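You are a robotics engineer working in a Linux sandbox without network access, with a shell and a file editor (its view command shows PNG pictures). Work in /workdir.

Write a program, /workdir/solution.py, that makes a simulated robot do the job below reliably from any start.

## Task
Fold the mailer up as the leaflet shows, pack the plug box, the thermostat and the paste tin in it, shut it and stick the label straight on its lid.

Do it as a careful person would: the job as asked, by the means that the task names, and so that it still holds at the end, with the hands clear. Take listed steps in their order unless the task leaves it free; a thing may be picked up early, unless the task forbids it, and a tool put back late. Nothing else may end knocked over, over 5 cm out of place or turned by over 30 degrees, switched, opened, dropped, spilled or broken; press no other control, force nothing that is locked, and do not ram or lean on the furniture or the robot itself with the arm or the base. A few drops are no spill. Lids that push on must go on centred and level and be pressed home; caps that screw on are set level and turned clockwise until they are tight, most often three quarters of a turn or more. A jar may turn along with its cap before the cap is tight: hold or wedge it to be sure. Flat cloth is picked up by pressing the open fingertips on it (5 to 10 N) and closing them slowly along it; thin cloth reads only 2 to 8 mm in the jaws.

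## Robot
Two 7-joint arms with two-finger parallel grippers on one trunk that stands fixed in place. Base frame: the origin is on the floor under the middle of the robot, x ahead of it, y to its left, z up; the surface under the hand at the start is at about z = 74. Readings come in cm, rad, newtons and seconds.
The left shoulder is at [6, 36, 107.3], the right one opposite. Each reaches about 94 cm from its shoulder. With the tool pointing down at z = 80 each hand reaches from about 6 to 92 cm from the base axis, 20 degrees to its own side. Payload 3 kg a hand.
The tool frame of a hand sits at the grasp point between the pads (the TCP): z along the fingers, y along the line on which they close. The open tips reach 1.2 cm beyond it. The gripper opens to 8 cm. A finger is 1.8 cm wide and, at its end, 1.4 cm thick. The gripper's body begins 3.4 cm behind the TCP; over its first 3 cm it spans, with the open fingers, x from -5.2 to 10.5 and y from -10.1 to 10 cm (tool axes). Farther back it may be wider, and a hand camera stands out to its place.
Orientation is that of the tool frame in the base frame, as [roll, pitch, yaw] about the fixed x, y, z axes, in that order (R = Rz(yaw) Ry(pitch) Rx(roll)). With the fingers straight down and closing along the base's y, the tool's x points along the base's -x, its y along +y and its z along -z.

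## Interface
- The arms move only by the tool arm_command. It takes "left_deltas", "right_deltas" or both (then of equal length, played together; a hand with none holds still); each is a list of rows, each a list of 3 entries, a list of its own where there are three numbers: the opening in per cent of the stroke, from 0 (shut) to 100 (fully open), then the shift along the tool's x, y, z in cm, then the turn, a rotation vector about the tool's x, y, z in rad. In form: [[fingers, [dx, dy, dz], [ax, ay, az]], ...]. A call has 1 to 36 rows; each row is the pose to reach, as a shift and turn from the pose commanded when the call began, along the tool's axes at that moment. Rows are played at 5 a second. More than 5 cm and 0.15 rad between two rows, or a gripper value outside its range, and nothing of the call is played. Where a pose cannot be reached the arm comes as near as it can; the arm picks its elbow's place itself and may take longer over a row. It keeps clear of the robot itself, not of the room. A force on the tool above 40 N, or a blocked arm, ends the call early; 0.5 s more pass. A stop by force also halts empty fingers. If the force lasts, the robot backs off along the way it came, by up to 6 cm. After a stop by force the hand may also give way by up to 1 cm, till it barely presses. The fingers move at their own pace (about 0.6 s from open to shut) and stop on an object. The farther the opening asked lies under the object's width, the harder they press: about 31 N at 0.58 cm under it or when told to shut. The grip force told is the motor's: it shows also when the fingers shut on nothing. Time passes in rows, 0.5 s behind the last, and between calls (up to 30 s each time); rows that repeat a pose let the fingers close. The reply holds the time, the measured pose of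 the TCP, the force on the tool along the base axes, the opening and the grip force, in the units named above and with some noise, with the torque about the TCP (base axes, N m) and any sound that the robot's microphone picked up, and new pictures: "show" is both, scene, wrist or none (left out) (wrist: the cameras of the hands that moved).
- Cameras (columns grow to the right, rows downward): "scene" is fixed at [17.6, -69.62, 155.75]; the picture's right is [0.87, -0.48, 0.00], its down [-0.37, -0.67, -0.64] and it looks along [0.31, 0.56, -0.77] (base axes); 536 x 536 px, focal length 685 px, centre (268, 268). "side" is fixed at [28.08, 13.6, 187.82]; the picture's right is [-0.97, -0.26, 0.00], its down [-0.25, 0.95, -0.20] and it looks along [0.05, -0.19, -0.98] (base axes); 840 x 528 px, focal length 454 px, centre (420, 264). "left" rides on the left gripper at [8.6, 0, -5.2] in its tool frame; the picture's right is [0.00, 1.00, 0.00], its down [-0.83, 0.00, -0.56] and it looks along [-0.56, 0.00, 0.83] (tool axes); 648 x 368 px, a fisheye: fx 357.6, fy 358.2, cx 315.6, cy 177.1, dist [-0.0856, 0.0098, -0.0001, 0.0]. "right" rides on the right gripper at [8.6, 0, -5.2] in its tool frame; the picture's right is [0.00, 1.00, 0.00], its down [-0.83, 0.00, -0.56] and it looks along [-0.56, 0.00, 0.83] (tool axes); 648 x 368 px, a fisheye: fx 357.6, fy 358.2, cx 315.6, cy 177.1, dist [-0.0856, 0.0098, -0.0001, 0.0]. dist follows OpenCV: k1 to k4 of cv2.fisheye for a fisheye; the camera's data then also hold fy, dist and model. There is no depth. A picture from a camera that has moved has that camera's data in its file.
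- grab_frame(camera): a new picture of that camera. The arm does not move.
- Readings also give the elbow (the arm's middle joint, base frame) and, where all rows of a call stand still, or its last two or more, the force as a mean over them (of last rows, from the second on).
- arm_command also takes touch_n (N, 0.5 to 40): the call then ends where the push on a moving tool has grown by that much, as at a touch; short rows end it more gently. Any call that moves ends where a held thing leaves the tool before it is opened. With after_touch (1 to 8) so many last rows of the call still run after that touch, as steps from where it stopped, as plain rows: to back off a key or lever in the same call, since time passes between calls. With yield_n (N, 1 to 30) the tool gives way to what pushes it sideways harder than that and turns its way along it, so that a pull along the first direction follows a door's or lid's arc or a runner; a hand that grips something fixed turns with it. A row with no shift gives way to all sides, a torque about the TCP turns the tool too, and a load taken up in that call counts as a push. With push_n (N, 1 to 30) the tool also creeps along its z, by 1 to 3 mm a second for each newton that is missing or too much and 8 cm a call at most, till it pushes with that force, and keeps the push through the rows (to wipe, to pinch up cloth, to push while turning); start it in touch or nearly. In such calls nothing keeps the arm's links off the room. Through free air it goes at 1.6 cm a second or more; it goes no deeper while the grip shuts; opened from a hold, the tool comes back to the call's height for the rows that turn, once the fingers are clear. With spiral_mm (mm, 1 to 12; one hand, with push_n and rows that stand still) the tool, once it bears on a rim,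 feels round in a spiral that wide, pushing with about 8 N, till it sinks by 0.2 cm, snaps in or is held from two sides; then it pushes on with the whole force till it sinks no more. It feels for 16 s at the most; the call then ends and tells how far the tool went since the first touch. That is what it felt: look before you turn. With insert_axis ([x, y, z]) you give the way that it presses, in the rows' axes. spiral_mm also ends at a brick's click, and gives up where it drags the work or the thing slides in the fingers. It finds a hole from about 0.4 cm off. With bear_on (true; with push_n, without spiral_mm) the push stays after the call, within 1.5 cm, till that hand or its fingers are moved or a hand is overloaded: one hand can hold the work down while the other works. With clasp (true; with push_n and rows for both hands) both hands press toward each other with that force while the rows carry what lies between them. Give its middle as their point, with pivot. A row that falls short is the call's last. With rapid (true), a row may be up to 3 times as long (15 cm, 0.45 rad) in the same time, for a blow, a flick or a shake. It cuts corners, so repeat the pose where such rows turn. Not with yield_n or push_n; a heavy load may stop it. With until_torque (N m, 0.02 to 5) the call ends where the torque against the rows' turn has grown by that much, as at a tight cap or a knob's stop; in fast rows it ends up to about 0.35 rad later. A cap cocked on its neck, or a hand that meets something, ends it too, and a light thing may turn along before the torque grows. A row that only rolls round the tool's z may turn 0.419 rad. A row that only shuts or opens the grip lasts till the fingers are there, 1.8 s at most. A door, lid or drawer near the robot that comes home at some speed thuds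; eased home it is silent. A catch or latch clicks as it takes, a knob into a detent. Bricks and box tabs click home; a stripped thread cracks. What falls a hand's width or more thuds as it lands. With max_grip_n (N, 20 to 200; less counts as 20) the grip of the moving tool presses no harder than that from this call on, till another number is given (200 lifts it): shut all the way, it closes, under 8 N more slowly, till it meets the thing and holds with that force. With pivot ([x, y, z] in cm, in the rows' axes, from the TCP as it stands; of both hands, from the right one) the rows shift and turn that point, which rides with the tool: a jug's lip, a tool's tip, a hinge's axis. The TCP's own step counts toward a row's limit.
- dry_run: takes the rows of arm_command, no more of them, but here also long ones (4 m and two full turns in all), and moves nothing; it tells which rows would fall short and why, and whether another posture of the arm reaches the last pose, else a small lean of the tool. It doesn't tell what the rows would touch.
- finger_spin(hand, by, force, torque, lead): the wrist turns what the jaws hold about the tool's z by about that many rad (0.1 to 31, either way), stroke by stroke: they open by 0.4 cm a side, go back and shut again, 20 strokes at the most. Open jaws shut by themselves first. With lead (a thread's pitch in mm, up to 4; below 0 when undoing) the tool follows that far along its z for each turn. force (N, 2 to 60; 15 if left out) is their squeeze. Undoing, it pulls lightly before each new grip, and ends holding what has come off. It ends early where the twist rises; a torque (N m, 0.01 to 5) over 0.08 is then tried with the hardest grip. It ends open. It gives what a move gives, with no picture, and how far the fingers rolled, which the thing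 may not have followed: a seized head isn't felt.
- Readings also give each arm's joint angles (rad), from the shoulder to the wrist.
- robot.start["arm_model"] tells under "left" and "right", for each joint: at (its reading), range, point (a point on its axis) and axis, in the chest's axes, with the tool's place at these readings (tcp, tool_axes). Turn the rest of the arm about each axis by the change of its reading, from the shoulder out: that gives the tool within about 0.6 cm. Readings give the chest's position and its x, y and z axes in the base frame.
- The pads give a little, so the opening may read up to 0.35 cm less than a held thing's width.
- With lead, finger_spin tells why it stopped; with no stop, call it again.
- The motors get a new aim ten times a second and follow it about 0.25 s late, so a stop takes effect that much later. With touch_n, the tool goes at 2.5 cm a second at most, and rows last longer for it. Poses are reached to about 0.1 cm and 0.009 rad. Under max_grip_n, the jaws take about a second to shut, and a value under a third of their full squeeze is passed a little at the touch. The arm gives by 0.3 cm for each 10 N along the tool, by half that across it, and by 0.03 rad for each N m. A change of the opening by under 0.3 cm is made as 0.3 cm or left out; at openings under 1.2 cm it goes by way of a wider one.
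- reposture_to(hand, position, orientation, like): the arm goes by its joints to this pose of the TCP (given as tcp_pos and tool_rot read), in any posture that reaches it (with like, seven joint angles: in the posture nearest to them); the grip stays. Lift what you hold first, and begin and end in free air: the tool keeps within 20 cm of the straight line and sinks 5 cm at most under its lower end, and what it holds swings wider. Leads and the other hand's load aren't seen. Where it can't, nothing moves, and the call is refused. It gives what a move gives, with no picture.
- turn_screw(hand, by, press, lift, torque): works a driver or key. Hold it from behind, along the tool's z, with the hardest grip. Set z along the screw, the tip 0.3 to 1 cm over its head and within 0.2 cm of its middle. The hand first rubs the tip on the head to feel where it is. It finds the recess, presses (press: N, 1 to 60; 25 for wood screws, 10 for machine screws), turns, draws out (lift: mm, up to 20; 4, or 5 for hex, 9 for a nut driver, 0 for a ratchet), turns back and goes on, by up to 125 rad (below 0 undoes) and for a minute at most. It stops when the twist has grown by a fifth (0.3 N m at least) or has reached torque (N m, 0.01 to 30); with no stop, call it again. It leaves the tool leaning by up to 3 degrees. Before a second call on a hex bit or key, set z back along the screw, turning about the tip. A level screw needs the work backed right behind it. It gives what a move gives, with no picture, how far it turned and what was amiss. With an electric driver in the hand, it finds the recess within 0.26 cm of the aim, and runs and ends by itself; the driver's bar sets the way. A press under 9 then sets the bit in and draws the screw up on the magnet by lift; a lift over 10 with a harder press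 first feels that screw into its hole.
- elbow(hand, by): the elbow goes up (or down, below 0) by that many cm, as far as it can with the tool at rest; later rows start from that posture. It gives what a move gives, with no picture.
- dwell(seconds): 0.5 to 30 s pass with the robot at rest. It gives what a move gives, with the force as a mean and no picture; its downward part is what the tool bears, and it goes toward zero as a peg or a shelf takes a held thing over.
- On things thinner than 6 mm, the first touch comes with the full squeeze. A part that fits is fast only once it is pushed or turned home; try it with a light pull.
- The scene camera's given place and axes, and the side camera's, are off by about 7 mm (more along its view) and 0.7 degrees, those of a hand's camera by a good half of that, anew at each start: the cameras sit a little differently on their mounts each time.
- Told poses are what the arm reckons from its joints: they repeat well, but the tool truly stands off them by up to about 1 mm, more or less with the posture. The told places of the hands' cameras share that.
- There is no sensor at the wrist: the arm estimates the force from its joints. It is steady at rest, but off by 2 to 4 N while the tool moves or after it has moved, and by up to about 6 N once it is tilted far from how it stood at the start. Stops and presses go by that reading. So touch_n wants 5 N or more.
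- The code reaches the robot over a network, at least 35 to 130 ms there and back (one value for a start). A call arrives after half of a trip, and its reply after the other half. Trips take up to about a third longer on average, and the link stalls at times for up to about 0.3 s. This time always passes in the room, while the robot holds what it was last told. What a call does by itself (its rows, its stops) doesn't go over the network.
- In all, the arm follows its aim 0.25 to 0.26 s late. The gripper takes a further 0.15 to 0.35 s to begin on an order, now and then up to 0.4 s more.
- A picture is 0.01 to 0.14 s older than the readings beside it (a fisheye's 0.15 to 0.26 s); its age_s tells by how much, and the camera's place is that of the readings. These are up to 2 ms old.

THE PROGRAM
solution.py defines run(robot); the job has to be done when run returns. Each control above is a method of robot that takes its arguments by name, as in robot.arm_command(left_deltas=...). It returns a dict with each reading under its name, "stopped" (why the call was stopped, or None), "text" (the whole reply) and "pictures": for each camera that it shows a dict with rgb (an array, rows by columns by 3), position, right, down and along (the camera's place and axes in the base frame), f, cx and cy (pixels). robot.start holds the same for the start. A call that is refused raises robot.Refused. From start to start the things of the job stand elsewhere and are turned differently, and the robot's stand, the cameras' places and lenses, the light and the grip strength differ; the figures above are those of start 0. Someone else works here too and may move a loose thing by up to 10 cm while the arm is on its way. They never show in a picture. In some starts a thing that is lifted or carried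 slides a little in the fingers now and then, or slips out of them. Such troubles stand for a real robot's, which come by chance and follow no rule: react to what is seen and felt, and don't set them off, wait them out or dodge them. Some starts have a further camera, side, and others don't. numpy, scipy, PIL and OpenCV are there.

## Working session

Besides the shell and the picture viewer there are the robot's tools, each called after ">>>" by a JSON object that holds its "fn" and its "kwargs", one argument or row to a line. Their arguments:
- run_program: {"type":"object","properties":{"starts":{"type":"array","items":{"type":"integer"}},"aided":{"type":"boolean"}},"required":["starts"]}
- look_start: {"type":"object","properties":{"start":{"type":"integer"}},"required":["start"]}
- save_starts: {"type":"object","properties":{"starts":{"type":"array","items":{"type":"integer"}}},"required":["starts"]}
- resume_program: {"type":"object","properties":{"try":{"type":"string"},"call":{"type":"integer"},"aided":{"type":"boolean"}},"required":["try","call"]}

Start 0 reads:
clock: 0.0
left_tcp_pos: [49.5, 25.72, 108.35]
left_tool_rot: [-3.14, 0.0, -3.14]
left_wrist_force: [0.0, 0.0, 0.0]
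left_torque: [0.0, 0.0, 0.0]
left_grip_width: 8.0
left_grasp_force: 0.1
left_joint angles: [0.105, -0.316, 0.117, 2.375, 0.042, 1.079, 0.199]
left_elbow: [3.9, 35.19, 139.9]
right_tcp_pos: [56.27, -13.42, 106.6]
right_tool_rot: [3.14, -0.002, 3.14]
right_wrist_force: [0.0, 0.0, 0.0]
right_torque: [0.0, 0.0, 0.0]
right_grip_width: 8.0
right_grasp_force: 0.0
right_joint angles: [0.351, 0.017, 0.072, 2.061, 0.002, 1.065, 0.422]
right_elbow: [13.99, -32.39, 138.81]
chest position: [-0.0, -0.0, 107.3]
chest axes: [[1.0, -0.0004, 0.0], [0.0004, 1.0, 0.0], [0.0, 0.0, 1.0]]
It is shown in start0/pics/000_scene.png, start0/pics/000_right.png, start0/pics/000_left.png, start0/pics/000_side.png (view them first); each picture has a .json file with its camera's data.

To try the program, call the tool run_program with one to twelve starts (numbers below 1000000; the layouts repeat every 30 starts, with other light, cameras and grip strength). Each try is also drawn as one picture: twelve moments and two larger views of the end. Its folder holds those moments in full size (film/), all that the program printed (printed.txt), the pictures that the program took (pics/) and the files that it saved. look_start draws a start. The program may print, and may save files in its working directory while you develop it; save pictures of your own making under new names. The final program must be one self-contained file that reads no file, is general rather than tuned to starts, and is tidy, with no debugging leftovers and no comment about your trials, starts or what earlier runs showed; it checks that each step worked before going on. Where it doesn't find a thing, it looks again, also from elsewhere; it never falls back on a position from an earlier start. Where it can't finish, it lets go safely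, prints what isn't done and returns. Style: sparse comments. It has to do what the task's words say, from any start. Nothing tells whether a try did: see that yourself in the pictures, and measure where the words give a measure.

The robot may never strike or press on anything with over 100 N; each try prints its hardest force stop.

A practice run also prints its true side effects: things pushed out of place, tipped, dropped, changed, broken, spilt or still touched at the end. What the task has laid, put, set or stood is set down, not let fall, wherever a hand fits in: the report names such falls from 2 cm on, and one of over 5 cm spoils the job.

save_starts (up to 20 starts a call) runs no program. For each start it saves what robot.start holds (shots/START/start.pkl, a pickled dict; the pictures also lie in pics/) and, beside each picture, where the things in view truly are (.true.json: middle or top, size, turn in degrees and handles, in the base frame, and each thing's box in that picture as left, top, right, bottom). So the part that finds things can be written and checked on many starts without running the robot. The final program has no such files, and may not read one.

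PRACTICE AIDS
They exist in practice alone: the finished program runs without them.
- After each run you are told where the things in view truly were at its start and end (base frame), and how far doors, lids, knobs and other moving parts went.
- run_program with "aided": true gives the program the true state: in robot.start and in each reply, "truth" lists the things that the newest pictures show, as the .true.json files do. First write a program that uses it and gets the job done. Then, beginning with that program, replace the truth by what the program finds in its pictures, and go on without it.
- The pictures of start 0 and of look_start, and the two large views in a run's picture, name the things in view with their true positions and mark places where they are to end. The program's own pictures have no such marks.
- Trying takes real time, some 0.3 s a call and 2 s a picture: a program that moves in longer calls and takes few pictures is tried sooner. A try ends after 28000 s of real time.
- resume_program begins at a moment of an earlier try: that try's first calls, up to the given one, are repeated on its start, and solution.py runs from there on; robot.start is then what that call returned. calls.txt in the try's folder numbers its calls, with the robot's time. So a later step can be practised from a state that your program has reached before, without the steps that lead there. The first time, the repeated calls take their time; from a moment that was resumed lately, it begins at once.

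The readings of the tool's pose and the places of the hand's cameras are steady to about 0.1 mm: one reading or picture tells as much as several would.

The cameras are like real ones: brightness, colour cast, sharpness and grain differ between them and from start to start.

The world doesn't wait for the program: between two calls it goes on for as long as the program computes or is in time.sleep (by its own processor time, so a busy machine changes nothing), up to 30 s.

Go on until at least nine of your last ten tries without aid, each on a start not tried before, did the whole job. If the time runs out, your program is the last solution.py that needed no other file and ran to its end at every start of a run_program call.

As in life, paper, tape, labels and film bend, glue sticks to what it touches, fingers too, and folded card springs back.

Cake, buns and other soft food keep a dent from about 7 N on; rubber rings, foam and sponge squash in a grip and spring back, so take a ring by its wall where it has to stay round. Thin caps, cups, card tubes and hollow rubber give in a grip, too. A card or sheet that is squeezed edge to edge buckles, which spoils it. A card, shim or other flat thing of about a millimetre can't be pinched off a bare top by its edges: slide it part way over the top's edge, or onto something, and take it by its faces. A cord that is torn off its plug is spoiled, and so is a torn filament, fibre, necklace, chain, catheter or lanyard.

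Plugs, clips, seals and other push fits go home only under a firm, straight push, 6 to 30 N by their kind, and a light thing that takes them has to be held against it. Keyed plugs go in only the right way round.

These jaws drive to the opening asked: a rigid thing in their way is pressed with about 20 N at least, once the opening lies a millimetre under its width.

```bash
cd /workdir; ls -laR . | head -50; nproc; free -g; python3 -V; python3 -c "import cv2, scipy, numpy; print(cv2.__version__, scipy.__version__, numpy.__version__)"; for f in start0/pics/*.json; do echo $f; cat $f; echo; done
```

```text
.:
total 16
drwxr-xr-x  4 agent agent 4096 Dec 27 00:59 .
drwxr-xr-x 22 root  root  4096 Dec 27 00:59 ..
drwxr-xr-x  2 agent agent 4096 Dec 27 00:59 pics
drwxr-xr-x  3 agent agent 4096 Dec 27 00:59 start0

./pics:
total 8
drwxr-xr-x 2 agent agent 4096 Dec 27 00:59 .
drwxr-xr-x 4 agent agent 4096 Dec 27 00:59 ..

./start0:
total 12
drwxr-xr-x 3 agent agent 4096 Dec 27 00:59 .
drwxr-xr-x 4 agent agent 4096 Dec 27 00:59 ..
drwxr-xr-x 2 agent agent 4096 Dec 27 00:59 pics

./start0/pics:
total 1828
drwxr-xr-x 2 agent agent   4096 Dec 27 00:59 .
drwxr-xr-x 3 agent agent   4096 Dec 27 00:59 ..
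-rw-r--r-- 1 agent agent    268 Jan  1  1970 000_left.json
-rw-r--r-- 1 agent agent 298015 Jan  1  1970 000_left.png
-rw-r--r-- 1 agent agent    264 Jan  1  1970 000_right.json
-rw-r--r-- 1 agent agent 358051 Jan  1  1970 000_right.png
-rw-r--r-- 1 agent agent    196 Jan  1  1970 000_scene.json
-rw-r--r-- 1 agent agent 475172 Jan  1  1970 000_scene.png
-rw-r--r-- 1 agent agent    195 Jan  1  1970 000_side.json
-rw-r--r-- 1 agent agent 707061 Jan  1  1970 000_side.png
2
               total        used        free      shared  buff/cache   available
Mem:               3           0           3           0           0           3
Swap:              0           0           0
Python 3.13.15
4.12.0 1.16.1 2.3.5
start0/pics/000_left.json
{"position": [40.79, 25.7, 113.49], "right": [-0.0009, 1.0, -0.0027], "down": [0.8265, 0.0022, 0.5629], "along": [0.5629, -0.0018, -0.8265], "f": 357.6, "cx": 315.6, "cy": 177.1, "fy": 358.2, "dist": [-0.0856, 0.0098, -0.0001, 0.0], "model": "fisheye", "age_s": 0.157}
start0/pics/000_right.json
{"position": [47.6, -13.45, 111.9], "right": [0.0012, 1.0, 0.0001], "down": [0.8278, -0.001, 0.561], "along": [0.561, -0.0006, -0.8278], "f": 357.6, "cx": 315.6, "cy": 177.1, "fy": 358.2, "dist": [-0.0856, 0.0098, -0.0001, 0.0], "model": "fisheye", "age_s": 0.214}
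start0/pics/000_scene.json
{"position": [17.6, -69.62, 155.75], "right": [0.8747, -0.4847, 0.0], "down": [-0.3714, -0.6702, -0.6426], "along": [0.3115, 0.5621, -0.7662], "f": 685.3, "cx": 268.0, "cy": 268.0, "age_s": 0.094}
start0/pics/000_side.json
{"position": [28.08, 13.6, 187.82], "right": [-0.9658, -0.2594, 0.0], "down": [-0.2542, 0.9465, -0.1987], "along": [0.0515, -0.1919, -0.9801], "f": 454.1, "cx": 420.0, "cy": 264.0, "age_s": 0.07}
```

View /workdir/start0/pics/000_scene.png

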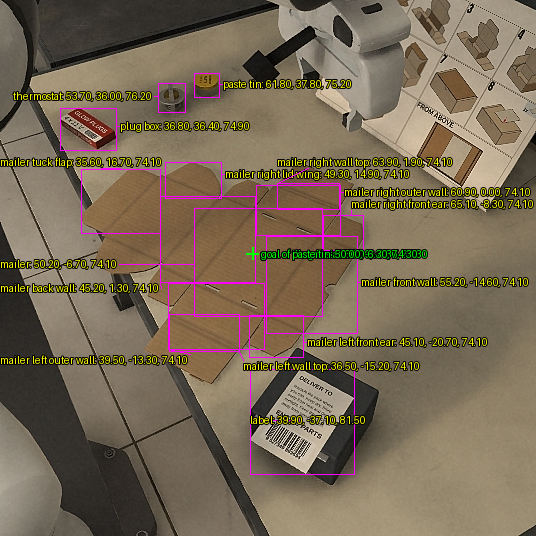

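View /workdir/start0/pics/000_side.png

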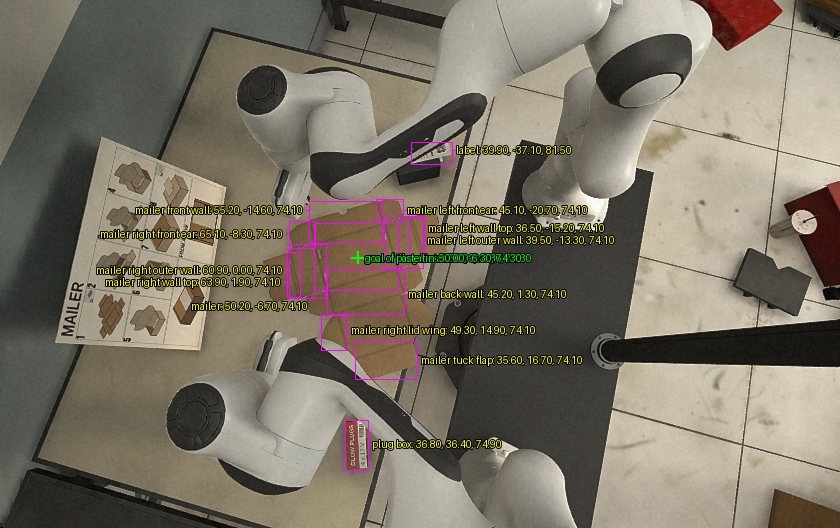

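View /workdir/start0/pics/000_left.png

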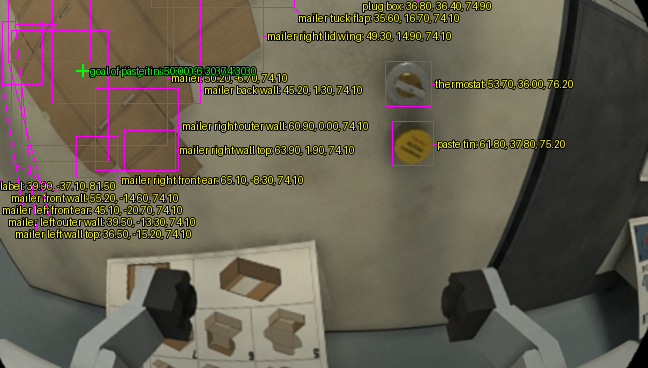

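View /workdir/start0/pics/000_right.png

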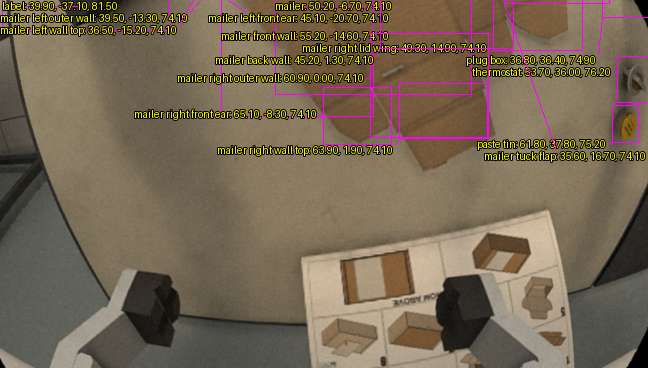

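>>> {"fn": "save_starts", "kwargs": {
  "starts": [0,1,2,3,4,5,6,7,8,9,10,11,12,13,14,15,16,17,18,19]
}}

```text
shots/0: start.pkl, pics/000_scene.true.json, pics/000_right.true.json, pics/000_left.true.json, pics/000_side.true.json
shots/1: start.pkl, pics/000_scene.true.json, pics/000_right.true.json, pics/000_left.true.json, pics/000_side.true.json
shots/2: start.pkl, pics/000_scene.true.json, pics/000_right.true.json, pics/000_left.true.json, pics/000_side.true.json
shots/3: start.pkl, pics/000_scene.true.json, pics/000_right.true.json, pics/000_left.true.json, pics/000_side.true.json
shots/4: start.pkl, pics/000_scene.true.json, pics/000_right.true.json, pics/000_left.true.json, pics/000_side.true.json
shots/5: start.pkl, pics/000_scene.true.json, pics/000_right.true.json, pics/000_left.true.json, pics/000_side.true.json
shots/6: start.pkl, pics/000_scene.true.json, pics/000_right.true.json, pics/000_left.true.json, pics/000_side.true.json
shots/7: start.pkl, pics/000_scene.true.json, pics/000_right.true.json, pics/000_left.true.json, pics/000_side.true.json
shots/8: start.pkl, pics/000_scene.true.json, pics/000_right.true.json, pics/000_left.true.json, pics/000_side.true.json
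shots/9: start.pkl, pics/000_scene.true.json, pics/000_right.true.json, pics/000_left.true.json, pics/000_side.true.json
shots/10: start.pkl, pics/000_scene.true.json, pics/000_right.true.json, pics/000_left.true.json, pics/000_side.true.json
shots/11: start.pkl, pics/000_scene.true.json, pics/000_right.true.json, pics/000_left.true.json, pics/000_side.true.json
shots/12: start.pkl, pics/000_scene.true.json, pics/000_right.true.json, pics/000_left.true.json, pics/000_side.true.json
shots/13: start.pkl, pics/000_scene.true.json, pics/000_right.true.json, pics/000_left.true.json, pics/000_side.true.json
shots/14: start.pkl, pics/000_scene.true.json, pics/000_right.true.json, pics/000_left.true.json, pics/000_side.true.json
shots/15: start.pkl, pics/000_scene.true.json, pics/000_right.true.json, pics/000_left.true.json, pics/000_side.true.json
shots/16: start.pkl, pics/000_scene.true.json, pics/000_right.true.json, pics/000_left.true.json, pics/000_side.true.json
shots/17: start.pkl, pics/000_scene.true.json, pics/000_right.true.json, pics/000_left.true.json, pics/000_side.true.json
shots/18: start.pkl, pics/000_scene.true.json, pics/000_right.true.json, pics/000_left.true.json, pics/000_side.true.json
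shots/19: start.pkl, pics/000_scene.true.json, pics/000_right.true.json, pics/000_left.true.json, pics/000_side.true.json
```

>>> {"fn": "save_starts", "kwargs": {
  "starts": [20,21,22,23,24,25,26,27,28,29]
}}

```text
shots/20: start.pkl, pics/000_scene.true.json, pics/000_right.true.json, pics/000_left.true.json, pics/000_side.true.json
shots/21: start.pkl, pics/000_scene.true.json, pics/000_right.true.json, pics/000_left.true.json, pics/000_side.true.json
shots/22: start.pkl, pics/000_scene.true.json, pics/000_right.true.json, pics/000_left.true.json, pics/000_side.true.json
shots/23: start.pkl, pics/000_scene.true.json, pics/000_right.true.json, pics/000_left.true.json, pics/000_side.true.json
shots/24: start.pkl, pics/000_scene.true.json, pics/000_right.true.json, pics/000_left.true.json, pics/000_side.true.json
shots/25: start.pkl, pics/000_scene.true.json, pics/000_right.true.json, pics/000_left.true.json, pics/000_side.true.json
shots/26: start.pkl, pics/000_scene.true.json, pics/000_right.true.json, pics/000_left.true.json, pics/000_side.true.json
shots/27: start.pkl, pics/000_scene.true.json, pics/000_right.true.json, pics/000_left.true.json, pics/000_side.true.json
shots/28: start.pkl, pics/000_scene.true.json, pics/000_right.true.json, pics/000_left.true.json, pics/000_side.true.json
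shots/29: start.pkl, pics/000_scene.true.json, pics/000_right.true.json, pics/000_left.true.json, pics/000_side.true.json
```

```bash
cd /workdir; ls shots/0 shots/0/pics; python3 -c "
import json
for c in ['scene','side']:
    d=json.load(open('shots/0/pics/000_%s.true.json'%c))
    print(type(d))
    for t in d: print(t if not isinstance(d,dict) else (t,d[t]))
import pickle
s=pickle.load(open('shots/0/start.pkl','rb'))
for k,v in s.items():
    if k!='pictures': print(k, ':', v)
print({k:list(v.keys()) for k,v in s['pictures'].items()})
"
```

```text
shots/0:
pics
start.pkl

shots/0/pics:
000_left.json
000_left.png
000_left.true.json
000_right.json
000_right.png
000_right.true.json
000_scene.json
000_scene.png
000_scene.true.json
000_side.json
000_side.png
000_side.true.json
<class 'dict'>
('time_s', 0.0)
('things', [{'name': 'mailer', 'centre': [50.2, -6.7, 74.1], 'size': [18.6, 12.3, 0.3], 'yaw': 32.0, 'tilt': 0, 'foot_top_z': [74.0, 74.3], 'box': [194, 208, 322, 316]}, {'name': 'plug box', 'centre': [36.8, 36.4, 74.9], 'size': [10.5, 4.5, 1.8], 'yaw': -70.0, 'tilt': 0, 'foot_top_z': [74.0, 75.8], 'box': [60, 108, 116, 150]}, {'name': 'mailer inside', 'top': [50.0, -6.3, 74.3], 'size': [14.2, 9.6], 'yaw': 32.0}, {'name': 'thermostat', 'centre': [53.7, 36.0, 76.2], 'size': [5.2, 5.2, 4.4], 'yaw': 71.0, 'tilt': 0, 'foot_top_z': [74.0, 78.3], 'box': [158, 83, 185, 112]}, {'name': 'paste tin', 'centre': [61.8, 37.8, 75.2], 'size': [4.9, 4.9, 2.5], 'yaw': -117.0, 'tilt': 0, 'foot_top_z': [74.0, 76.5], 'box': [194, 73, 219, 97]}, {'name': 'label', 'centre': [39.9, -37.1, 81.5], 'size': [7.6, 11.4, 0.0], 'yaw': -61.0, 'tilt': 0, 'foot_top_z': [81.4, 81.6], 'box': [250, 369, 354, 474]}, {'name': 'mailer front wall', 'centre': [55.2, -14.6, 74.1], 'moves': 'turns', 'axis':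 [-0.85, -0.53, 0.0], 'pivot': [53.4, -11.9, 74.1], 'now': 0.0, 'shut_open': [90.0, 0.0], 'box': [266, 236, 357, 333]}, {'name': 'mailer right front ear', 'centre': [65.1, -8.3, 74.1], 'handles': [[66.7, -6.8, 74.1]], 'moves': 'turns', 'axis': [0.53, -0.85, 0.0], 'pivot': [62.8, -9.9, 74.1], 'now': -0.0, 'shut_open': [90.0, 0.0], 'box': [323, 215, 363, 250]}, {'name': 'mailer left front ear', 'centre': [45.1, -20.7, 74.1], 'handles': [[43.1, -21.6, 74.1]], 'moves': 'turns', 'axis': [-0.53, 0.85, 0.0], 'pivot': [47.6, -19.5, 74.1], 'now': -0.0, 'shut_open': [90.0, 0.0], 'box': [249, 315, 303, 357]}, {'name': 'mailer right outer wall', 'centre': [60.9, 0.0, 74.1], 'moves': 'turns', 'axis': [0.53, -0.85, 0.0], 'pivot': [58.1, -1.7, 74.1], 'now': 0.0, 'shut_open': [90.0, 0.0], 'box': [256, 185, 340, 235]}, {'name': 'mailer right lid wing', 'centre': [49.3, 14.9, 74.1], 'handles': [[50.6, 17.2, 74.1]], 'moves': 'turns', 'axis': [0.53, -0.85, 0.0], 'pivot': [47.3, 13.4, 74.1], 'now': 0.0, 'shut_open': [90.0, 0.0], 'box': [165, 162, 221, 198]}, {'name': 'mailer left outer wall', 'centre': [39.5, -13.3, 74.1], 'moves': 'turns', 'axis': [-0.53, 0.85, 0.0], 'pivot': [42.3, -11.6, 74.1], 'now': 0.0, 'shut_open': [90.0, 0.0], 'box': [168, 283, 264, 349]}, {'name': 'mailer right wall top', 'centre': [63.9, 1.9, 74.1], 'moves': 'turns', 'axis': [0.53, -0.85, 0.0], 'pivot': [63.6, 1.7, 74.1], 'now': 0.0, 'shut_open': [90.0, 0.0], 'box': [277, 183, 339, 209]}, {'name': 'mailer back wall', 'centre': [45.2, 1.3, 74.1], 'moves': 'turns', 'axis': [0.85, 0.53, 0.0], 'pivot': [46.9, -1.4, 74.1], 'now': -0.0, 'shut_open': [90.0, 0.0], 'box': [160, 196, 255, 282]}, {'name': 'mailer tuck flap', 'centre': [35.6, 16.7, 74.1], 'handles': [[34.5, 18.5, 74.1]], 'moves': 'turns', 'axis': [0.85, 0.53,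 0.0], 'pivot': [37.1, 14.2, 74.1], 'now': -0.0, 'shut_open': [90.0, 0.0], 'box': [81, 169, 160, 233]}, {'name': 'mailer left wall top', 'centre': [36.5, -15.2, 74.1], 'moves': 'turns', 'axis': [-0.53, 0.85, 0.0], 'pivot': [36.8, -15.1, 74.1], 'now': 0.0, 'shut_open': [90.0, 0.0], 'box': [169, 314, 239, 351]}])
<class 'dict'>
('time_s', 0.0)
('things', [{'name': 'mailer', 'centre': [50.2, -6.7, 74.1], 'size': [18.6, 12.3, 0.3], 'yaw': 32.0, 'tilt': 0, 'foot_top_z': [74.0, 74.3], 'box': [314, 223, 398, 290]}, {'name': 'plug box', 'centre': [36.8, 36.4, 74.9], 'size': [10.5, 4.5, 1.8], 'yaw': -70.0, 'tilt': 0, 'foot_top_z': [74.0, 75.8], 'box': [345, 420, 368, 470]}, {'name': 'mailer inside', 'top': [50.0, -6.3, 74.3], 'size': [14.2, 9.6], 'yaw': 32.0}, {'name': 'thermostat', 'centre': [53.7, 36.0, 76.2], 'size': [5.2, 5.2, 4.4], 'yaw': 71.0, 'tilt': 0, 'foot_top_z': [74.0, 78.3]}, {'name': 'paste tin', 'centre': [61.8, 37.8, 75.2], 'size': [4.9, 4.9, 2.5], 'yaw': -117.0, 'tilt': 0, 'foot_top_z': [74.0, 76.5]}, {'name': 'label', 'centre': [39.9, -37.1, 81.5], 'size': [7.6, 11.4, 0.0], 'yaw': -61.0, 'tilt': 0, 'foot_top_z': [81.4, 81.6], 'box': [411, 142, 452, 164]}, {'name': 'mailer front wall', 'centre': [55.2, -14.6, 74.1], 'moves': 'turns', 'axis': [-0.85, -0.53, 0.0], 'pivot': [53.4, -11.9, 74.1], 'now': 0.0, 'shut_open': [90.0, 0.0], 'box': [309, 201, 383, 243]}, {'name': 'mailer right front ear', 'centre': [65.1, -8.3, 74.1], 'handles': [[66.7, -6.8, 74.1]], 'moves': 'turns', 'axis': [0.53, -0.85, 0.0], 'pivot': [62.8, -9.9, 74.1], 'now': -0.0, 'shut_open': [90.0, 0.0], 'box': [289, 221, 315, 248]}, {'name': 'mailer left front ear', 'centre': [45.1, -20.7, 74.1], 'handles': [[43.1, -21.6, 74.1]], 'moves': 'turns', 'axis': [-0.53, 0.85, 0.0], 'pivot': [47.6, -19.5, 74.1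], 'now': -0.0, 'shut_open': [90.0, 0.0], 'box': [376, 199, 403, 223]}, {'name': 'mailer right outer wall', 'centre': [60.9, 0.0, 74.1], 'moves': 'turns', 'axis': [0.53, -0.85, 0.0], 'pivot': [58.1, -1.7, 74.1], 'now': 0.0, 'shut_open': [90.0, 0.0], 'box': [289, 244, 326, 298]}, {'name': 'mailer right lid wing', 'centre': [49.3, 14.9, 74.1], 'handles': [[50.6, 17.2, 74.1]], 'moves': 'turns', 'axis': [0.53, -0.85, 0.0], 'pivot': [47.3, 13.4, 74.1], 'now': 0.0, 'shut_open': [90.0, 0.0], 'box': [321, 315, 347, 350]}, {'name': 'mailer left outer wall', 'centre': [39.5, -13.3, 74.1], 'moves': 'turns', 'axis': [-0.53, 0.85, 0.0], 'pivot': [42.3, -11.6, 74.1], 'now': 0.0, 'shut_open': [90.0, 0.0], 'box': [384, 216, 423, 268]}, {'name': 'mailer right wall top', 'centre': [63.9, 1.9, 74.1], 'moves': 'turns', 'axis': [0.53, -0.85, 0.0], 'pivot': [63.6, 1.7, 74.1], 'now': 0.0, 'shut_open': [90.0, 0.0], 'box': [287, 252, 300, 297]}, {'name': 'mailer back wall', 'centre': [45.2, 1.3, 74.1], 'moves': 'turns', 'axis': [0.85, 0.53, 0.0], 'pivot': [46.9, -1.4, 74.1], 'now': -0.0, 'shut_open': [90.0, 0.0], 'box': [327, 269, 404, 314]}, {'name': 'mailer tuck flap', 'centre': [35.6, 16.7, 74.1], 'handles': [[34.5, 18.5, 74.1]], 'moves': 'turns', 'axis': [0.85, 0.53, 0.0], 'pivot': [37.1, 14.2, 74.1], 'now': -0.0, 'shut_open': [90.0, 0.0], 'box': [355, 341, 417, 379]}, {'name': 'mailer left wall top', 'centre': [36.5, -15.2, 74.1], 'moves': 'turns', 'axis': [-0.53, 0.85, 0.0], 'pivot': [36.8, -15.1, 74.1], 'now': 0.0, 'shut_open': [90.0, 0.0], 'box': [409, 217, 424, 260]}])
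stopped : None
text : clock: 0.0
left_tcp_pos: [49.5, 25.72, 108.35]
left_tool_rot: [-3.14, 0.0, -3.14]
left_wrist_force: [0.0, 0.0, 0.0]
left_torque: [0.0, 0.0, 0.0]
left_grip_width: 8.0
left_grasp_force: 0.1
left_joint angles: [0.105, -0.316, 0.117, 2.375, 0.042, 1.079, 0.199]
left_elbow: [3.9, 35.19, 139.9]
right_tcp_pos: [56.27, -13.42, 106.6]
right_tool_rot: [3.14, -0.002, 3.14]
right_wrist_force: [0.0, 0.0, 0.0]
right_torque: [0.0, 0.0, 0.0]
right_grip_width: 8.0
right_grasp_force: 0.0
right_joint angles: [0.351, 0.017, 0.072, 2.061, 0.002, 1.065, 0.422]
right_elbow: [13.99, -32.39, 138.81]
chest position: [-0.0, -0.0, 107.3]
chest axes: [[1.0, -0.0004, 0.0], [0.0004, 1.0, 0.0], [0.0, 0.0, 1.0]]
clock : 0.0
left_tcp_pos : [49.5, 25.72, 108.35]
left_tool_rot : [-3.14, 0.0, -3.14]
left_wrist_force : [0.0, 0.0, 0.0]
left_torque : [0.0, 0.0, 0.0]
left_grip_width : 8.0
left_grasp_force : 0.1
left_joint angles : [0.105, -0.316, 0.117, 2.375, 0.042, 1.079, 0.199]
left_elbow : [3.9, 35.19, 139.9]
right_tcp_pos : [56.27, -13.42, 106.6]
right_tool_rot : [3.14, -0.002, 3.14]
right_wrist_force : [0.0, 0.0, 0.0]
right_torque : [0.0, 0.0, 0.0]
right_grip_width : 8.0
right_grasp_force : 0.0
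right_joint angles : [0.351, 0.017, 0.072, 2.061, 0.002, 1.065, 0.422]
right_elbow : [13.99, -32.39, 138.81]
chest position : [-0.0, -0.0, 107.3]
chest axes : [[1.0, -0.0004, 0.0], [0.0004, 1.0, 0.0], [0.0, 0.0, 1.0]]
arm_model : {'left': {'at': [0.10524, -0.31538, 0.11764, 2.37539, 0.04259, 1.07896, 0.19844], 'range': [[-2.86234, 2.86234], [-1.72788, 1.72788], [-2.86234, 2.86234], [0.10472, 3.03687], [-2.86234, 2.86234], [-0.57596, 3.12414], [-3.64774, 2.07694]], 'point': [[6.0, 36.0, 0.0], [6.0, 36.0, 0.0], [-3.75, 37.03, 30.04], [3.9, 35.25, 32.58], [40.85, 27.5, 21.75], [40.85, 27.5, 21.75], [49.48, 25.76, 11.06]], 'axis': [[0.0, 0.0, -1.0], [0.105, 0.9945, 0.0], [0.3085, -0.0326, -0.9507], [0.2153, 0.9759, 0.0364], [-0.8647, 0.1732, 0.4715], [0.1958, 0.9806, -0.001], [-0.0007, 0.0012, 1.0]], 'slides': [False, False, False, False, False, False, False], 'tcp': [49.49, 25.75, 1.06], 'tool_axes': [[-1.0, -0.0013, -0.0007], [-0.0013, 1.0, -0.0012], [0.0007, -0.0012, -1.0]]}, 'right': {'at': [0.35011, 0.01658, 0.07191, 2.06176, 0.00105, 1.06395, 0.42237], 'range': [[-2.86234, 2.86234], [-1.72788, 1.72788], [-2.86234, 2.86234], [0.10472, 3.03687], [-2.86234, 2.86234], [-0.57596, 3.12414], [-3.64774, 2.07694]], 'point': [[6.0, -36.0, 0.0], [6.0, -36.0, 0.0], [6.49, -35.82, 31.6], [14.02, -32.44, 31.46], [48.29, -17.04, 20.0], [48.29, -17.04, 20.0], [56.3, -13.43, 9.3]], 'axis': [[0.0, 0.0, 1.0], [-0.343, 0.9393, 0.0], [0.0156, 0.0057, 0.9999], [-0.4095, 0.9123, 0.0012], [0.797, 0.3584, -0.4861], [-0.4091, 0.9125, 0.0021], [-0.0016, 0.0016, -1.0]], 'slides': [False, False, False, False, False, False, False], 'tcp': [56.28, -13.41, -0.7], 'tool_axes': [[-1.0, 0.001, 0.0016], [0.001, 1.0, 0.0016], [-0.0016, 0.0016, -1.0]]}}
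{'scene': ['position', 'right', 'down', 'along', 'f', 'cx', 'cy', 'age_s', 'rgb'], 'right': ['position', 'right', 'down', 'along', 'f', 'cx', 'cy', 'fy', 'dist', 'model', 'age_s', 'rgb'], 'left': ['position', 'right', 'down', 'along', 'f', 'cx', 'cy', 'fy', 'dist', 'model', 'age_s', 'rgb'], 'side': ['position', 'right', 'down', 'along', 'f', 'cx', 'cy', 'age_s', 'rgb']}
```

```bash
cd /workdir; python3 -c "
import json,pickle,numpy as np
for i in range(30):
    s=pickle.load(open('shots/%d/start.pkl'%i,'rb'))
    T={}
    for c in ['scene','side','left','right']:
        try: d=json.load(open('shots/%d/pics/000_%s.true.json'%(i,c)))
        except: continue
        for t in d['things']: T.setdefault(t['name'],t)
    def f(n):
        t=T.get(n)
        if not t: return '%s: -'%n
        return '%s %s %s y%s'%(n[:5],t.get('centre',t.get('top')),t['size'],t['yaw'])
    print(i,list(s['pictures'].keys())[-1],'|'.join(f(n) for n in ['mailer','plug box','thermostat','paste tin','label']), T['mailer inside']['size'] if 'mailer inside' in T else None)
    print('    L',s['left_tcp_pos'],s['left_tool_rot'],'R',s['right_tcp_pos'],s['right_tool_rot'],s['chest position'],s['chest axes'][0], 'scene',s['pictures']['scene']['position'],s['pictures']['scene']['f'],s['pictures']['scene']['rgb'].shape)
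    print('    ',[n for n in T if not n.startswith('mailer') and n not in ['plug box','thermostat','paste tin','label']])
"
python3 -c "
import cv2,numpy as np
for k in range(3):
    ims=[cv2.resize(cv2.imread('shots/%d/pics/000_scene.png'%i),(480,480)) for i in range(k*10,k*10+10)]
    for j,im in enumerate(ims): cv2.putText(im,str(k*10+j),(5,25),0,0.9,(0,255,255),2)
    ims+= [np.zeros_like(ims[0])]*2
    cv2.imwrite('pics/sheet%d.png'%k,np.vstack([np.hstack(ims[r*4:r*4+4]) for r in range(3)]))
"
```

```text
0 side maile [50.2, -6.7, 74.1] [18.6, 12.3, 0.3] y32.0|plug  [36.8, 36.4, 74.9] [10.5, 4.5, 1.8] y-70.0|therm [53.7, 36.0, 76.2] [5.2, 5.2, 4.4] y71.0|paste [61.8, 37.8, 75.2] [4.9, 4.9, 2.5] y-117.0|label [39.9, -37.1, 81.5] [7.6, 11.4, 0.0] y-61.0 [14.2, 9.6]
    L [49.5, 25.72, 108.35] [-3.14, 0.0, -3.14] R [56.27, -13.42, 106.6] [3.14, -0.002, 3.14] [-0.0, -0.0, 107.3] [1.0, -0.0004, 0.0] scene [ 17.6  -69.62 155.75] 685.3 (536, 536, 3)
     []
1 side maile [48.1, 6.6, 74.1] [18.6, 12.3, 0.3] y-126.0|plug  [42.7, 36.3, 74.9] [10.5, 4.5, 1.8] y-67.0|therm [59.2, 41.5, 76.2] [5.2, 5.2, 4.4] y-114.0|paste [65.4, 30.3, 75.2] [4.9, 4.9, 2.5] y-70.0|label [48.5, -37.0, 81.5] [7.6, 11.4, 0.0] y-78.0 [14.2, 9.6]
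    L [49.99, 45.54, 106.09] [-3.141, 0.0, -3.141] R [40.77, -4.69, 105.59] [-3.142, 0.0, -3.14] [0.01, 0.01, 107.3] [1.0, 0.0, 0.0] scene [ 10.4  -74.26 139.61] 558.0 (536, 536, 3)
     []
2 side maile [62.6, 11.7, 74.1] [18.6, 12.3, 0.3] y85.0|plug  [47.5, 53.0, 74.9] [10.5, 4.5, 1.8] y-22.0|therm [52.0, 32.0, 76.2] [5.2, 5.2, 4.4] y-85.0|paste [41.9, 33.6, 75.2] [4.9, 4.9, 2.5] y-35.0|label [47.5, -23.5, 81.5] [7.6, 11.4, 0.0] y-109.0 [14.2, 9.6]
    L [39.94, 42.09, 104.53] [-3.14, 0.004, -3.14] R [40.61, -5.96, 105.36] [3.141, 0.0, -3.14] [0.01, -0.02, 107.29] [1.0, 0.0, 0.0] scene [  8.72 -56.53 135.1 ] 438.7 (536, 536, 3)
     ['label feeder']
3 side maile [52.7, 0.6, 74.1] [18.6, 12.3, 0.3] y9.0|plug  [54.4, 43.4, 74.9] [10.5, 4.5, 1.8] y-24.0|therm [61.4, 26.4, 76.2] [5.2, 5.2, 4.4] y38.0|paste [41.7, 37.3, 75.2] [4.9, 4.9, 2.5] y-172.0|label [47.3, -29.1, 81.5] [7.6, 11.4, 0.0] y-81.0 [14.2, 9.6]
    L [49.61, 36.33, 102.41] [-3.141, 0.0, -3.142] R [53.05, -12.78, 100.26] [3.141, 0.0, 3.141] [0.01, -0.01, 107.29] [1.0, -0.0004, 0.0] scene [ 19.54 131.99 198.34] 736.3 (536, 536, 3)
     ['label feeder']
4 side maile [44.1, -4.6, 74.1] [18.6, 12.3, 0.3] y-106.0|plug  [44.7, 38.0, 74.9] [10.5, 4.5, 1.8] y103.0|therm [64.5, 21.7, 76.2] [5.2, 5.2, 4.4] y6.0|paste [64.5, 36.7, 75.2] [4.9, 4.9, 2.5] y150.0|label [61.1, -30.7, 81.5] [7.6, 11.4, 0.0] y-75.0 [14.2, 9.6]
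    L [56.36, 33.78, 101.23] [-3.142, 0.0, 3.14] R [52.88, -14.47, 98.45] [3.141, 0.0, 3.141] [0.0, -0.01, 107.33] [1.0, -0.0004, 0.0] scene [ 12.67 -88.58 165.76] 736.3 (536, 536, 3)
     ['label feeder']
5 side maile [62.8, 1.8, 74.1] [18.6, 12.3, 0.3] y-36.0|plug  [55.6, 39.1, 74.9] [10.5, 4.5, 1.8] y-107.0|therm [76.9, 44.9, 76.2] [5.2, 5.2, 4.4] y88.0|paste [66.9, 41.3, 75.2] [4.9, 4.9, 2.5] y62.0|label [63.1, -24.0, 81.5] [7.6, 11.4, 0.0] y-103.0 [14.2, 9.6]
    L [48.06, 36.42, 101.48] [-3.14, -0.004, 3.138] R [47.98, -7.28, 101.21] [3.14, 0.002, 3.14] [-0.0, 0.01, 107.29] [1.0, -0.0004, 0.0] scene [ 49.48 111.58 168.47] 710.7 (536, 536, 3)
     ['label feeder']
6 side maile [52.1, -1.3, 74.1] [18.6, 12.3, 0.3] y-69.0|plug  [51.3, 26.0, 74.9] [10.5, 4.5, 1.8] y0.0|therm [57.8, 35.5, 76.2] [5.2, 5.2, 4.4] y90.0|paste [71.4, 20.9, 75.2] [4.9, 4.9, 2.5] y77.0|label [61.7, -37.2, 81.5] [7.6, 11.4, 0.0] y-96.0 [14.2, 9.6]
    L [49.52, 26.22, 105.28] [-3.141, 0.0, 3.14] R [62.29, -21.91, 100.46] [-3.14, 0.0, 3.141] [0.0, 0.0, 107.28] [1.0, -0.0004, 0.0] scene [  7.34 109.07 207.5 ] 736.3 (536, 536, 3)
     ['label feeder']
7 side maile [51.9, -0.3, 74.1] [18.6, 12.3, 0.3] y-131.0|plug  [53.1, 24.4, 74.9] [10.5, 4.5, 1.8] y-5.0|therm [41.6, 19.3, 76.2] [5.2, 5.2, 4.4] y-84.0|paste [75.7, 26.8, 75.2] [4.9, 4.9, 2.5] y-151.0|label [47.0, -32.3, 81.5] [7.6, 11.4, 0.0] y-105.0 [14.2, 9.6]
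    L [57.27, 30.5, 103.46] [3.141, 0.0, -3.141] R [57.25, -21.56, 99.79] [-3.142, 0.0, -3.142] [-0.01, -0.0, 107.29] [1.0, -0.0004, 0.0] scene [   4.07 -120.96  196.03] 736.3 (536, 536, 3)
     ['label feeder']
8 side maile [52.4, -4.0, 74.1] [18.6, 12.3, 0.3] y-73.0|plug  [42.9, 34.1, 74.9] [10.5, 4.5, 1.8] y-153.0|therm [39.9, 24.9, 76.2] [5.2, 5.2, 4.4] y-169.0|paste [61.6, 30.3, 75.2] [4.9, 4.9, 2.5] y-59.0|label [64.3, -35.7, 81.5] [7.6, 11.4, 0.0] y-112.0 [14.2, 9.6]
    L [51.69, 34.07, 104.22] [-3.141, 0.002, -3.142] R [57.61, -17.52, 102.15] [3.142, 0.0, 3.141] [-0.0, -0.01, 107.29] [1.0, -0.0004, 0.0] scene [ 31.25 -82.66 138.55] 535.7 (536, 536, 3)
     ['label feeder']
9 side maile [58.9, 11.3, 74.1] [18.6, 12.3, 0.3] y-60.0|plug  [51.0, 44.0, 74.9] [10.5, 4.5, 1.8] y-50.0|therm [74.9, 40.2, 76.2] [5.2, 5.2, 4.4] y169.0|paste [61.2, 36.8, 75.2] [4.9, 4.9, 2.5] y-172.0|label [68.0, -23.1, 81.5] [7.6, 11.4, 0.0] y-74.0 [14.2, 9.6]
    L [47.69, 41.43, 106.71] [-3.142, 0.0, 3.141] R [51.98, -8.36, 101.38] [-3.142, 0.0, 3.142] [0.01, -0.01, 107.3] [1.0, -0.0004, 0.0] scene [ 35.25 103.94 181.66] 736.3 (536, 536, 3)
     ['label feeder']
10 side maile [54.4, 13.6, 74.1] [18.6, 12.3, 0.3] y-79.0|plug  [46.6, 46.3, 74.9] [10.5, 4.5, 1.8] y147.0|therm [70.9, 54.0, 76.2] [5.2, 5.2, 4.4] y139.0|paste [79.1, 30.5, 75.2] [4.9, 4.9, 2.5] y91.0|label [68.0, -19.0, 81.5] [7.6, 11.4, 0.0] y-87.0 [14.2, 9.6]
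    L [50.59, 46.39, 108.22] [3.141, -0.002, -3.14] R [56.6, -0.68, 99.14] [-3.14, -0.002, -3.142] [-0.03, 0.02, 107.29] [1.0, 0.0, 0.0] scene [ 33.25  84.6  149.57] 545.2 (536, 536, 3)
     ['label feeder']
11 side maile [69.6, 12.1, 74.1] [18.6, 12.3, 0.3] y127.0|plug  [53.7, 35.0, 74.9] [10.5, 4.5, 1.8] y54.0|therm [46.1, 22.6, 76.2] [5.2, 5.2, 4.4] y-25.0|paste [67.9, 43.4, 75.2] [4.9, 4.9, 2.5] y96.0|label [70.1, -28.5, 81.5] [7.6, 11.4, 0.0] y-91.0 [14.2, 9.6]
    L [54.12, 40.66, 97.91] [3.141, -0.002, -3.142] R [58.83, -14.9, 99.61] [-3.141, 0.0, 3.14] [0.0, -0.0, 107.3] [1.0, 0.0, 0.0] scene [  -5.2  -155.42  211.97] 736.3 (536, 536, 3)
     ['label feeder']
12 side maile [57.7, 12.8, 74.1] [18.6, 12.3, 0.3] y-144.0|plug  [51.2, 32.0, 74.9] [10.5, 4.5, 1.8] y-165.0|therm [61.7, 40.1, 76.2] [5.2, 5.2, 4.4] y-161.0|paste [47.9, 49.9, 75.2] [4.9, 4.9, 2.5] y-31.0|label [59.8, -26.8, 81.5] [7.6, 11.4, 0.0] y-106.0 [14.2, 9.6]
    L [38.35, 37.59, 99.2] [3.14, -0.002, -3.142] R [66.11, -1.86, 104.97] [-3.141, 0.0, -3.141] [0.02, -0.0, 107.3] [1.0, 0.0, 0.0] scene [ 33.86  80.45 157.67] 580.7 (536, 536, 3)
     []
13 side maile [59.2, 5.0, 74.1] [18.6, 12.3, 0.3] y-65.0|plug  [71.7, 37.7, 74.9] [10.5, 4.5, 1.8] y78.0|therm [63.3, 28.4, 76.2] [5.2, 5.2, 4.4] y-1.0|paste [52.0, 37.8, 75.2] [4.9, 4.9, 2.5] y170.0|label [70.8, -22.8, 81.5] [7.6, 11.4, 0.0] y-56.0 [14.2, 9.6]
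    L [46.38, 34.03, 105.87] [-3.141, 0.0, -3.141] R [55.78, -9.67, 104.7] [3.14, 0.0, -3.14] [-0.0, -0.01, 107.3] [1.0, 0.0, 0.0] scene [ 10.94 -87.01 157.88] 736.3 (536, 536, 3)
     ['label feeder']
14 side maile [51.5, 17.2, 74.1] [18.6, 12.3, 0.3] y-80.0|plug  [44.7, 52.4, 74.9] [10.5, 4.5, 1.8] y-94.0|therm [54.1, 49.8, 76.2] [5.2, 5.2, 4.4] y6.0|paste [66.9, 38.1, 75.2] [4.9, 4.9, 2.5] y41.0|label [47.5, -24.0, 81.5] [7.6, 11.4, 0.0] y-126.0 [14.2, 9.6]
    L [43.17, 45.3, 101.04] [3.142, 0.0, 3.141] R [60.57, -0.09, 99.88] [3.142, 0.0, 3.142] [0.01, 0.02, 107.3] [1.0, 0.0, 0.0] scene [ 34.91 -60.23 151.54] 582.7 (536, 536, 3)
     []
15 side maile [54.0, -5.3, 74.1] [18.6, 12.3, 0.3] y-83.0|plug  [47.8, 32.7, 74.9] [10.5, 4.5, 1.8] y-22.0|therm [82.0, 23.6, 76.2] [5.2, 5.2, 4.4] y160.0|paste [58.5, 25.8, 75.2] [4.9, 4.9, 2.5] y167.0|label [64.7, -35.7, 81.5] [7.6, 11.4, 0.0] y-121.0 [14.2, 9.6]
    L [53.0, 27.33, 105.43] [3.142, 0.0, -3.141] R [61.2, -26.06, 107.71] [-3.141, 0.0, -3.142] [0.01, 0.01, 107.3] [1.0, -0.0004, 0.0] scene [ -2.1  -98.34 159.68] 736.3 (536, 536, 3)
     ['label feeder']
16 side maile [51.2, 4.1, 74.1] [18.6, 12.3, 0.3] y-101.0|plug  [51.7, 35.8, 74.9] [10.5, 4.5, 1.8] y155.0|therm [74.6, 27.9, 76.2] [5.2, 5.2, 4.4] y159.0|paste [50.9, 51.5, 75.2] [4.9, 4.9, 2.5] y101.0|label [66.2, -21.6, 81.5] [7.6, 11.4, 0.0] y-102.0 [14.2, 9.6]
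    L [49.61, 36.98, 104.86] [3.142, 0.0, 3.14] R [58.26, -11.25, 103.13] [-3.141, 0.0, 3.14] [-0.02, -0.0, 107.3] [1.0, -0.0004, 0.0] scene [ 97.3  -26.02 163.75] 504.4 (536, 536, 3)
     ['label feeder']
17 side maile [65.0, 17.1, 74.1] [18.6, 12.3, 0.3] y114.0|plug  [40.6, 37.4, 74.9] [10.5, 4.5, 1.8] y97.0|therm [53.7, 47.5, 76.2] [5.2, 5.2, 4.4] y-62.0|paste [72.3, 50.7, 75.2] [4.9, 4.9, 2.5] y118.0|label [53.8, -18.9, 81.5] [7.6, 11.4, 0.0] y-99.0 [14.2, 9.6]
    L [46.16, 44.3, 98.25] [3.141, 0.0, -3.14] R [58.85, -0.62, 106.98] [3.142, 0.0, 3.142] [0.01, 0.0, 107.3] [1.0, 0.0, 0.0] scene [ 37.74 -61.22 141.97] 492.2 (536, 536, 3)
     ['label feeder']
18 side maile [56.1, 9.4, 74.1] [18.6, 12.3, 0.3] y133.0|plug  [45.2, 37.1, 74.9] [10.5, 4.5, 1.8] y-75.0|therm [71.9, 34.0, 76.2] [5.2, 5.2, 4.4] y99.0|paste [53.9, 32.9, 75.2] [4.9, 4.9, 2.5] y-116.0|label [69.3, -35.1, 81.5] [7.6, 11.4, 0.0] y-52.0 [14.2, 9.6]
    L [44.56, 38.79, 102.94] [3.141, 0.002, 3.138] R [48.25, -5.24, 98.11] [3.142, 0.0, 3.14] [-0.0, 0.01, 107.3] [1.0, -0.0004, 0.0] scene [ 61.29 -76.01 142.11] 559.2 (536, 536, 3)
     []
19 side maile [44.8, 2.9, 74.1] [18.6, 12.3, 0.3] y-119.0|plug  [48.0, 37.7, 74.9] [10.5, 4.5, 1.8] y-90.0|therm [44.2, 25.7, 76.2] [5.2, 5.2, 4.4] y87.0|paste [56.9, 41.9, 75.2] [4.9, 4.9, 2.5] y-62.0|label [54.5, -37.5, 81.5] [7.6, 11.4, 0.0] y-71.0 [14.2, 9.6]
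    L [46.36, 27.49, 99.04] [3.141, 0.0, -3.142] R [40.7, -5.65, 106.39] [3.141, 0.0, 3.141] [0.01, -0.0, 107.3] [1.0, 0.0, 0.0] scene [ 52.04 -67.53 157.15] 497.8 (536, 536, 3)
     []
20 side maile [53.3, -0.4, 74.1] [18.6, 12.3, 0.3] y-65.0|plug  [56.5, 40.7, 74.9] [10.5, 4.5, 1.8] y-70.0|therm [38.4, 20.6, 76.2] [5.2, 5.2, 4.4] y-67.0|paste [59.1, 29.5, 75.2] [4.9, 4.9, 2.5] y144.0|label [51.1, -37.4, 81.5] [7.6, 11.4, 0.0] y-73.0 [14.2, 9.6]
    L [55.0, 36.25, 106.61] [-3.142, 0.0, 3.14] R [66.48, -17.13, 105.06] [3.141, 0.0, 3.14] [0.01, 0.01, 107.29] [1.0, -0.0004, 0.0] scene [ 15.12 -69.5  137.82] 531.8 (536, 536, 3)
     ['label feeder']
21 side maile [42.2, -8.9, 74.1] [18.6, 12.3, 0.3] y-74.0|plug  [39.6, 30.6, 74.9] [10.5, 4.5, 1.8] y45.0|therm [68.6, 15.9, 76.2] [5.2, 5.2, 4.4] y-149.0|paste [55.8, 20.4, 75.2] [4.9, 4.9, 2.5] y-75.0|label [62.8, -27.5, 81.5] [7.6, 11.4, 0.0] y-120.0 [14.2, 9.6]
    L [57.64, 25.8, 106.86] [3.141, 0.0, 3.14] R [60.28, -23.45, 106.26] [3.142, 0.0, 3.14] [0.01, 0.01, 107.31] [1.0, -0.0004, 0.0] scene [ 14.82  74.24 136.43] 625.2 (536, 536, 3)
     ['label feeder']
22 side maile [50.7, 1.9, 74.1] [18.6, 12.3, 0.3] y-104.0|plug  [46.5, 24.5, 74.9] [10.5, 4.5, 1.8] y80.0|therm [47.8, 39.3, 76.2] [5.2, 5.2, 4.4] y-35.0|paste [70.0, 21.4, 75.2] [4.9, 4.9, 2.5] y-38.0|label [74.0, -23.6, 81.5] [7.6, 11.4, 0.0] y-106.0 [14.2, 9.6]
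    L [46.71, 36.82, 97.87] [-3.142, 0.0, -3.141] R [58.85, -17.44, 102.42] [-3.142, 0.0, 3.14] [0.01, -0.01, 107.31] [1.0, 0.0, 0.0] scene [ 21.35 -87.36 160.54] 736.3 (536, 536, 3)
     ['label feeder']
23 side maile [63.0, 7.5, 74.1] [18.6, 12.3, 0.3] y-148.0|plug  [46.6, 30.0, 74.9] [10.5, 4.5, 1.8] y103.0|therm [56.5, 30.1, 76.2] [5.2, 5.2, 4.4] y76.0|paste [53.7, 41.2, 75.2] [4.9, 4.9, 2.5] y137.0|label [63.2, -25.1, 81.5] [7.6, 11.4, 0.0] y-115.0 [14.2, 9.6]
    L [55.99, 34.09, 103.0] [3.141, 0.0, 3.142] R [40.79, -4.63, 106.46] [-3.14, 0.0, -3.136] [-0.01, 0.0, 107.3] [1.0, 0.0, 0.0] scene [  4.93 -83.64 155.32] 697.6 (536, 536, 3)
     []
24 side maile [42.5, -7.3, 74.1] [18.6, 12.3, 0.3] y-74.0|plug  [43.9, 28.3, 74.9] [10.5, 4.5, 1.8] y-170.0|therm [56.3, 23.9, 76.2] [5.2, 5.2, 4.4] y-19.0|paste [64.9, 30.9, 75.2] [4.9, 4.9, 2.5] y-150.0|label [64.3, -30.3, 81.5] [7.6, 11.4, 0.0] y-113.0 [14.2, 9.6]
    L [57.94, 28.6, 98.35] [3.142, -0.002, -3.14] R [49.98, -17.47, 104.49] [3.141, 0.0, -3.14] [0.01, -0.01, 107.29] [1.0, 0.0, 0.0] scene [ -16.09 -107.92  198.51] 736.3 (536, 536, 3)
     ['label feeder']
25 side maile [70.6, 10.4, 74.1] [18.6, 12.3, 0.3] y109.0|plug  [51.5, 38.9, 74.9] [10.5, 4.5, 1.8] y150.0|therm [47.9, 26.4, 76.2] [5.2, 5.2, 4.4] y-43.0|paste [55.9, 26.8, 75.2] [4.9, 4.9, 2.5] y-96.0|label [62.0, -34.9, 81.5] [7.6, 11.4, 0.0] y-110.0 [14.2, 9.6]
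    L [49.66, 39.66, 107.58] [-3.141, 0.002, -3.141] R [55.26, -16.76, 105.32] [-3.142, 0.0, 3.14] [0.0, -0.0, 107.28] [1.0, -0.0004, 0.0] scene [ 81.35  70.57 157.78] 451.4 (536, 536, 3)
     ['label feeder']
26 side maile [59.3, 0.7, 74.1] [18.6, 12.3, 0.3] y-4.0|plug  [50.1, 34.9, 74.9] [10.5, 4.5, 1.8] y55.0|therm [47.4, 50.9, 76.2] [5.2, 5.2, 4.4] y-13.0|paste [76.1, 40.8, 75.2] [4.9, 4.9, 2.5] y-151.0|label [58.2, -24.4, 81.5] [7.6, 11.4, 0.0] y-92.0 [14.2, 9.6]
    L [46.92, 38.68, 102.35] [-3.141, 0.0, 3.14] R [52.16, -11.35, 101.23] [3.142, 0.001, -3.141] [0.02, 0.01, 107.3] [1.0, -0.0004, 0.0] scene [100.18  69.4  191.98] 691.8 (536, 536, 3)
     ['label feeder']
27 side maile [50.6, -0.6, 74.1] [18.6, 12.3, 0.3] y-138.0|plug  [53.0, 48.3, 74.9] [10.5, 4.5, 1.8] y-113.0|therm [44.2, 35.4, 76.2] [5.2, 5.2, 4.4] y171.0|paste [70.0, 37.2, 75.2] [4.9, 4.9, 2.5] y47.0|label [43.2, -37.1, 81.5] [7.6, 11.4, 0.0] y-97.0 [14.2, 9.6]
    L [54.65, 36.0, 97.79] [-3.142, 0.0, -3.141] R [40.79, -4.73, 106.31] [-3.142, 0.0, 3.141] [0.0, -0.02, 107.29] [1.0, 0.0, 0.0] scene [ 56.31 -87.25 145.55] 433.2 (536, 536, 3)
     []
28 side maile [59.2, 15.3, 74.1] [18.6, 12.3, 0.3] y70.0|plug  [47.9, 47.5, 74.9] [10.5, 4.5, 1.8] y-156.0|therm [76.7, 50.6, 76.2] [5.2, 5.2, 4.4] y-78.0|paste [59.9, 51.6, 75.2] [4.9, 4.9, 2.5] y-61.0|label [66.5, -18.1, 81.5] [7.6, 11.4, 0.0] y-73.0 [14.2, 9.6]
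    L [49.04, 40.96, 107.61] [-3.142, -0.002, -3.142] R [48.4, 3.13, 98.16] [-3.141, 0.0, 3.142] [0.01, -0.0, 107.29] [1.0, 0.0, 0.0] scene [ 34.35  91.89 137.09] 492.7 (536, 536, 3)
     []
29 side maile [50.0, 12.4, 74.1] [18.6, 12.3, 0.3] y-78.0|plug  [49.0, 54.1, 74.9] [10.5, 4.5, 1.8] y-129.0|therm [64.3, 46.3, 76.2] [5.2, 5.2, 4.4] y93.0|paste [65.4, 38.0, 75.2] [4.9, 4.9, 2.5] y115.0|label [69.4, -13.7, 81.5] [7.6, 11.4, 0.0] y-125.0 [14.2, 9.6]
    L [44.88, 49.26, 104.7] [3.141, 0.0, 3.142] R [48.38, -3.9, 103.43] [-3.142, 0.0, 3.14] [-0.01, 0.02, 107.29] [1.0, -0.0004, 0.0] scene [-23.23 165.06 229.9 ] 736.3 (536, 536, 3)
     ['label feeder']
```

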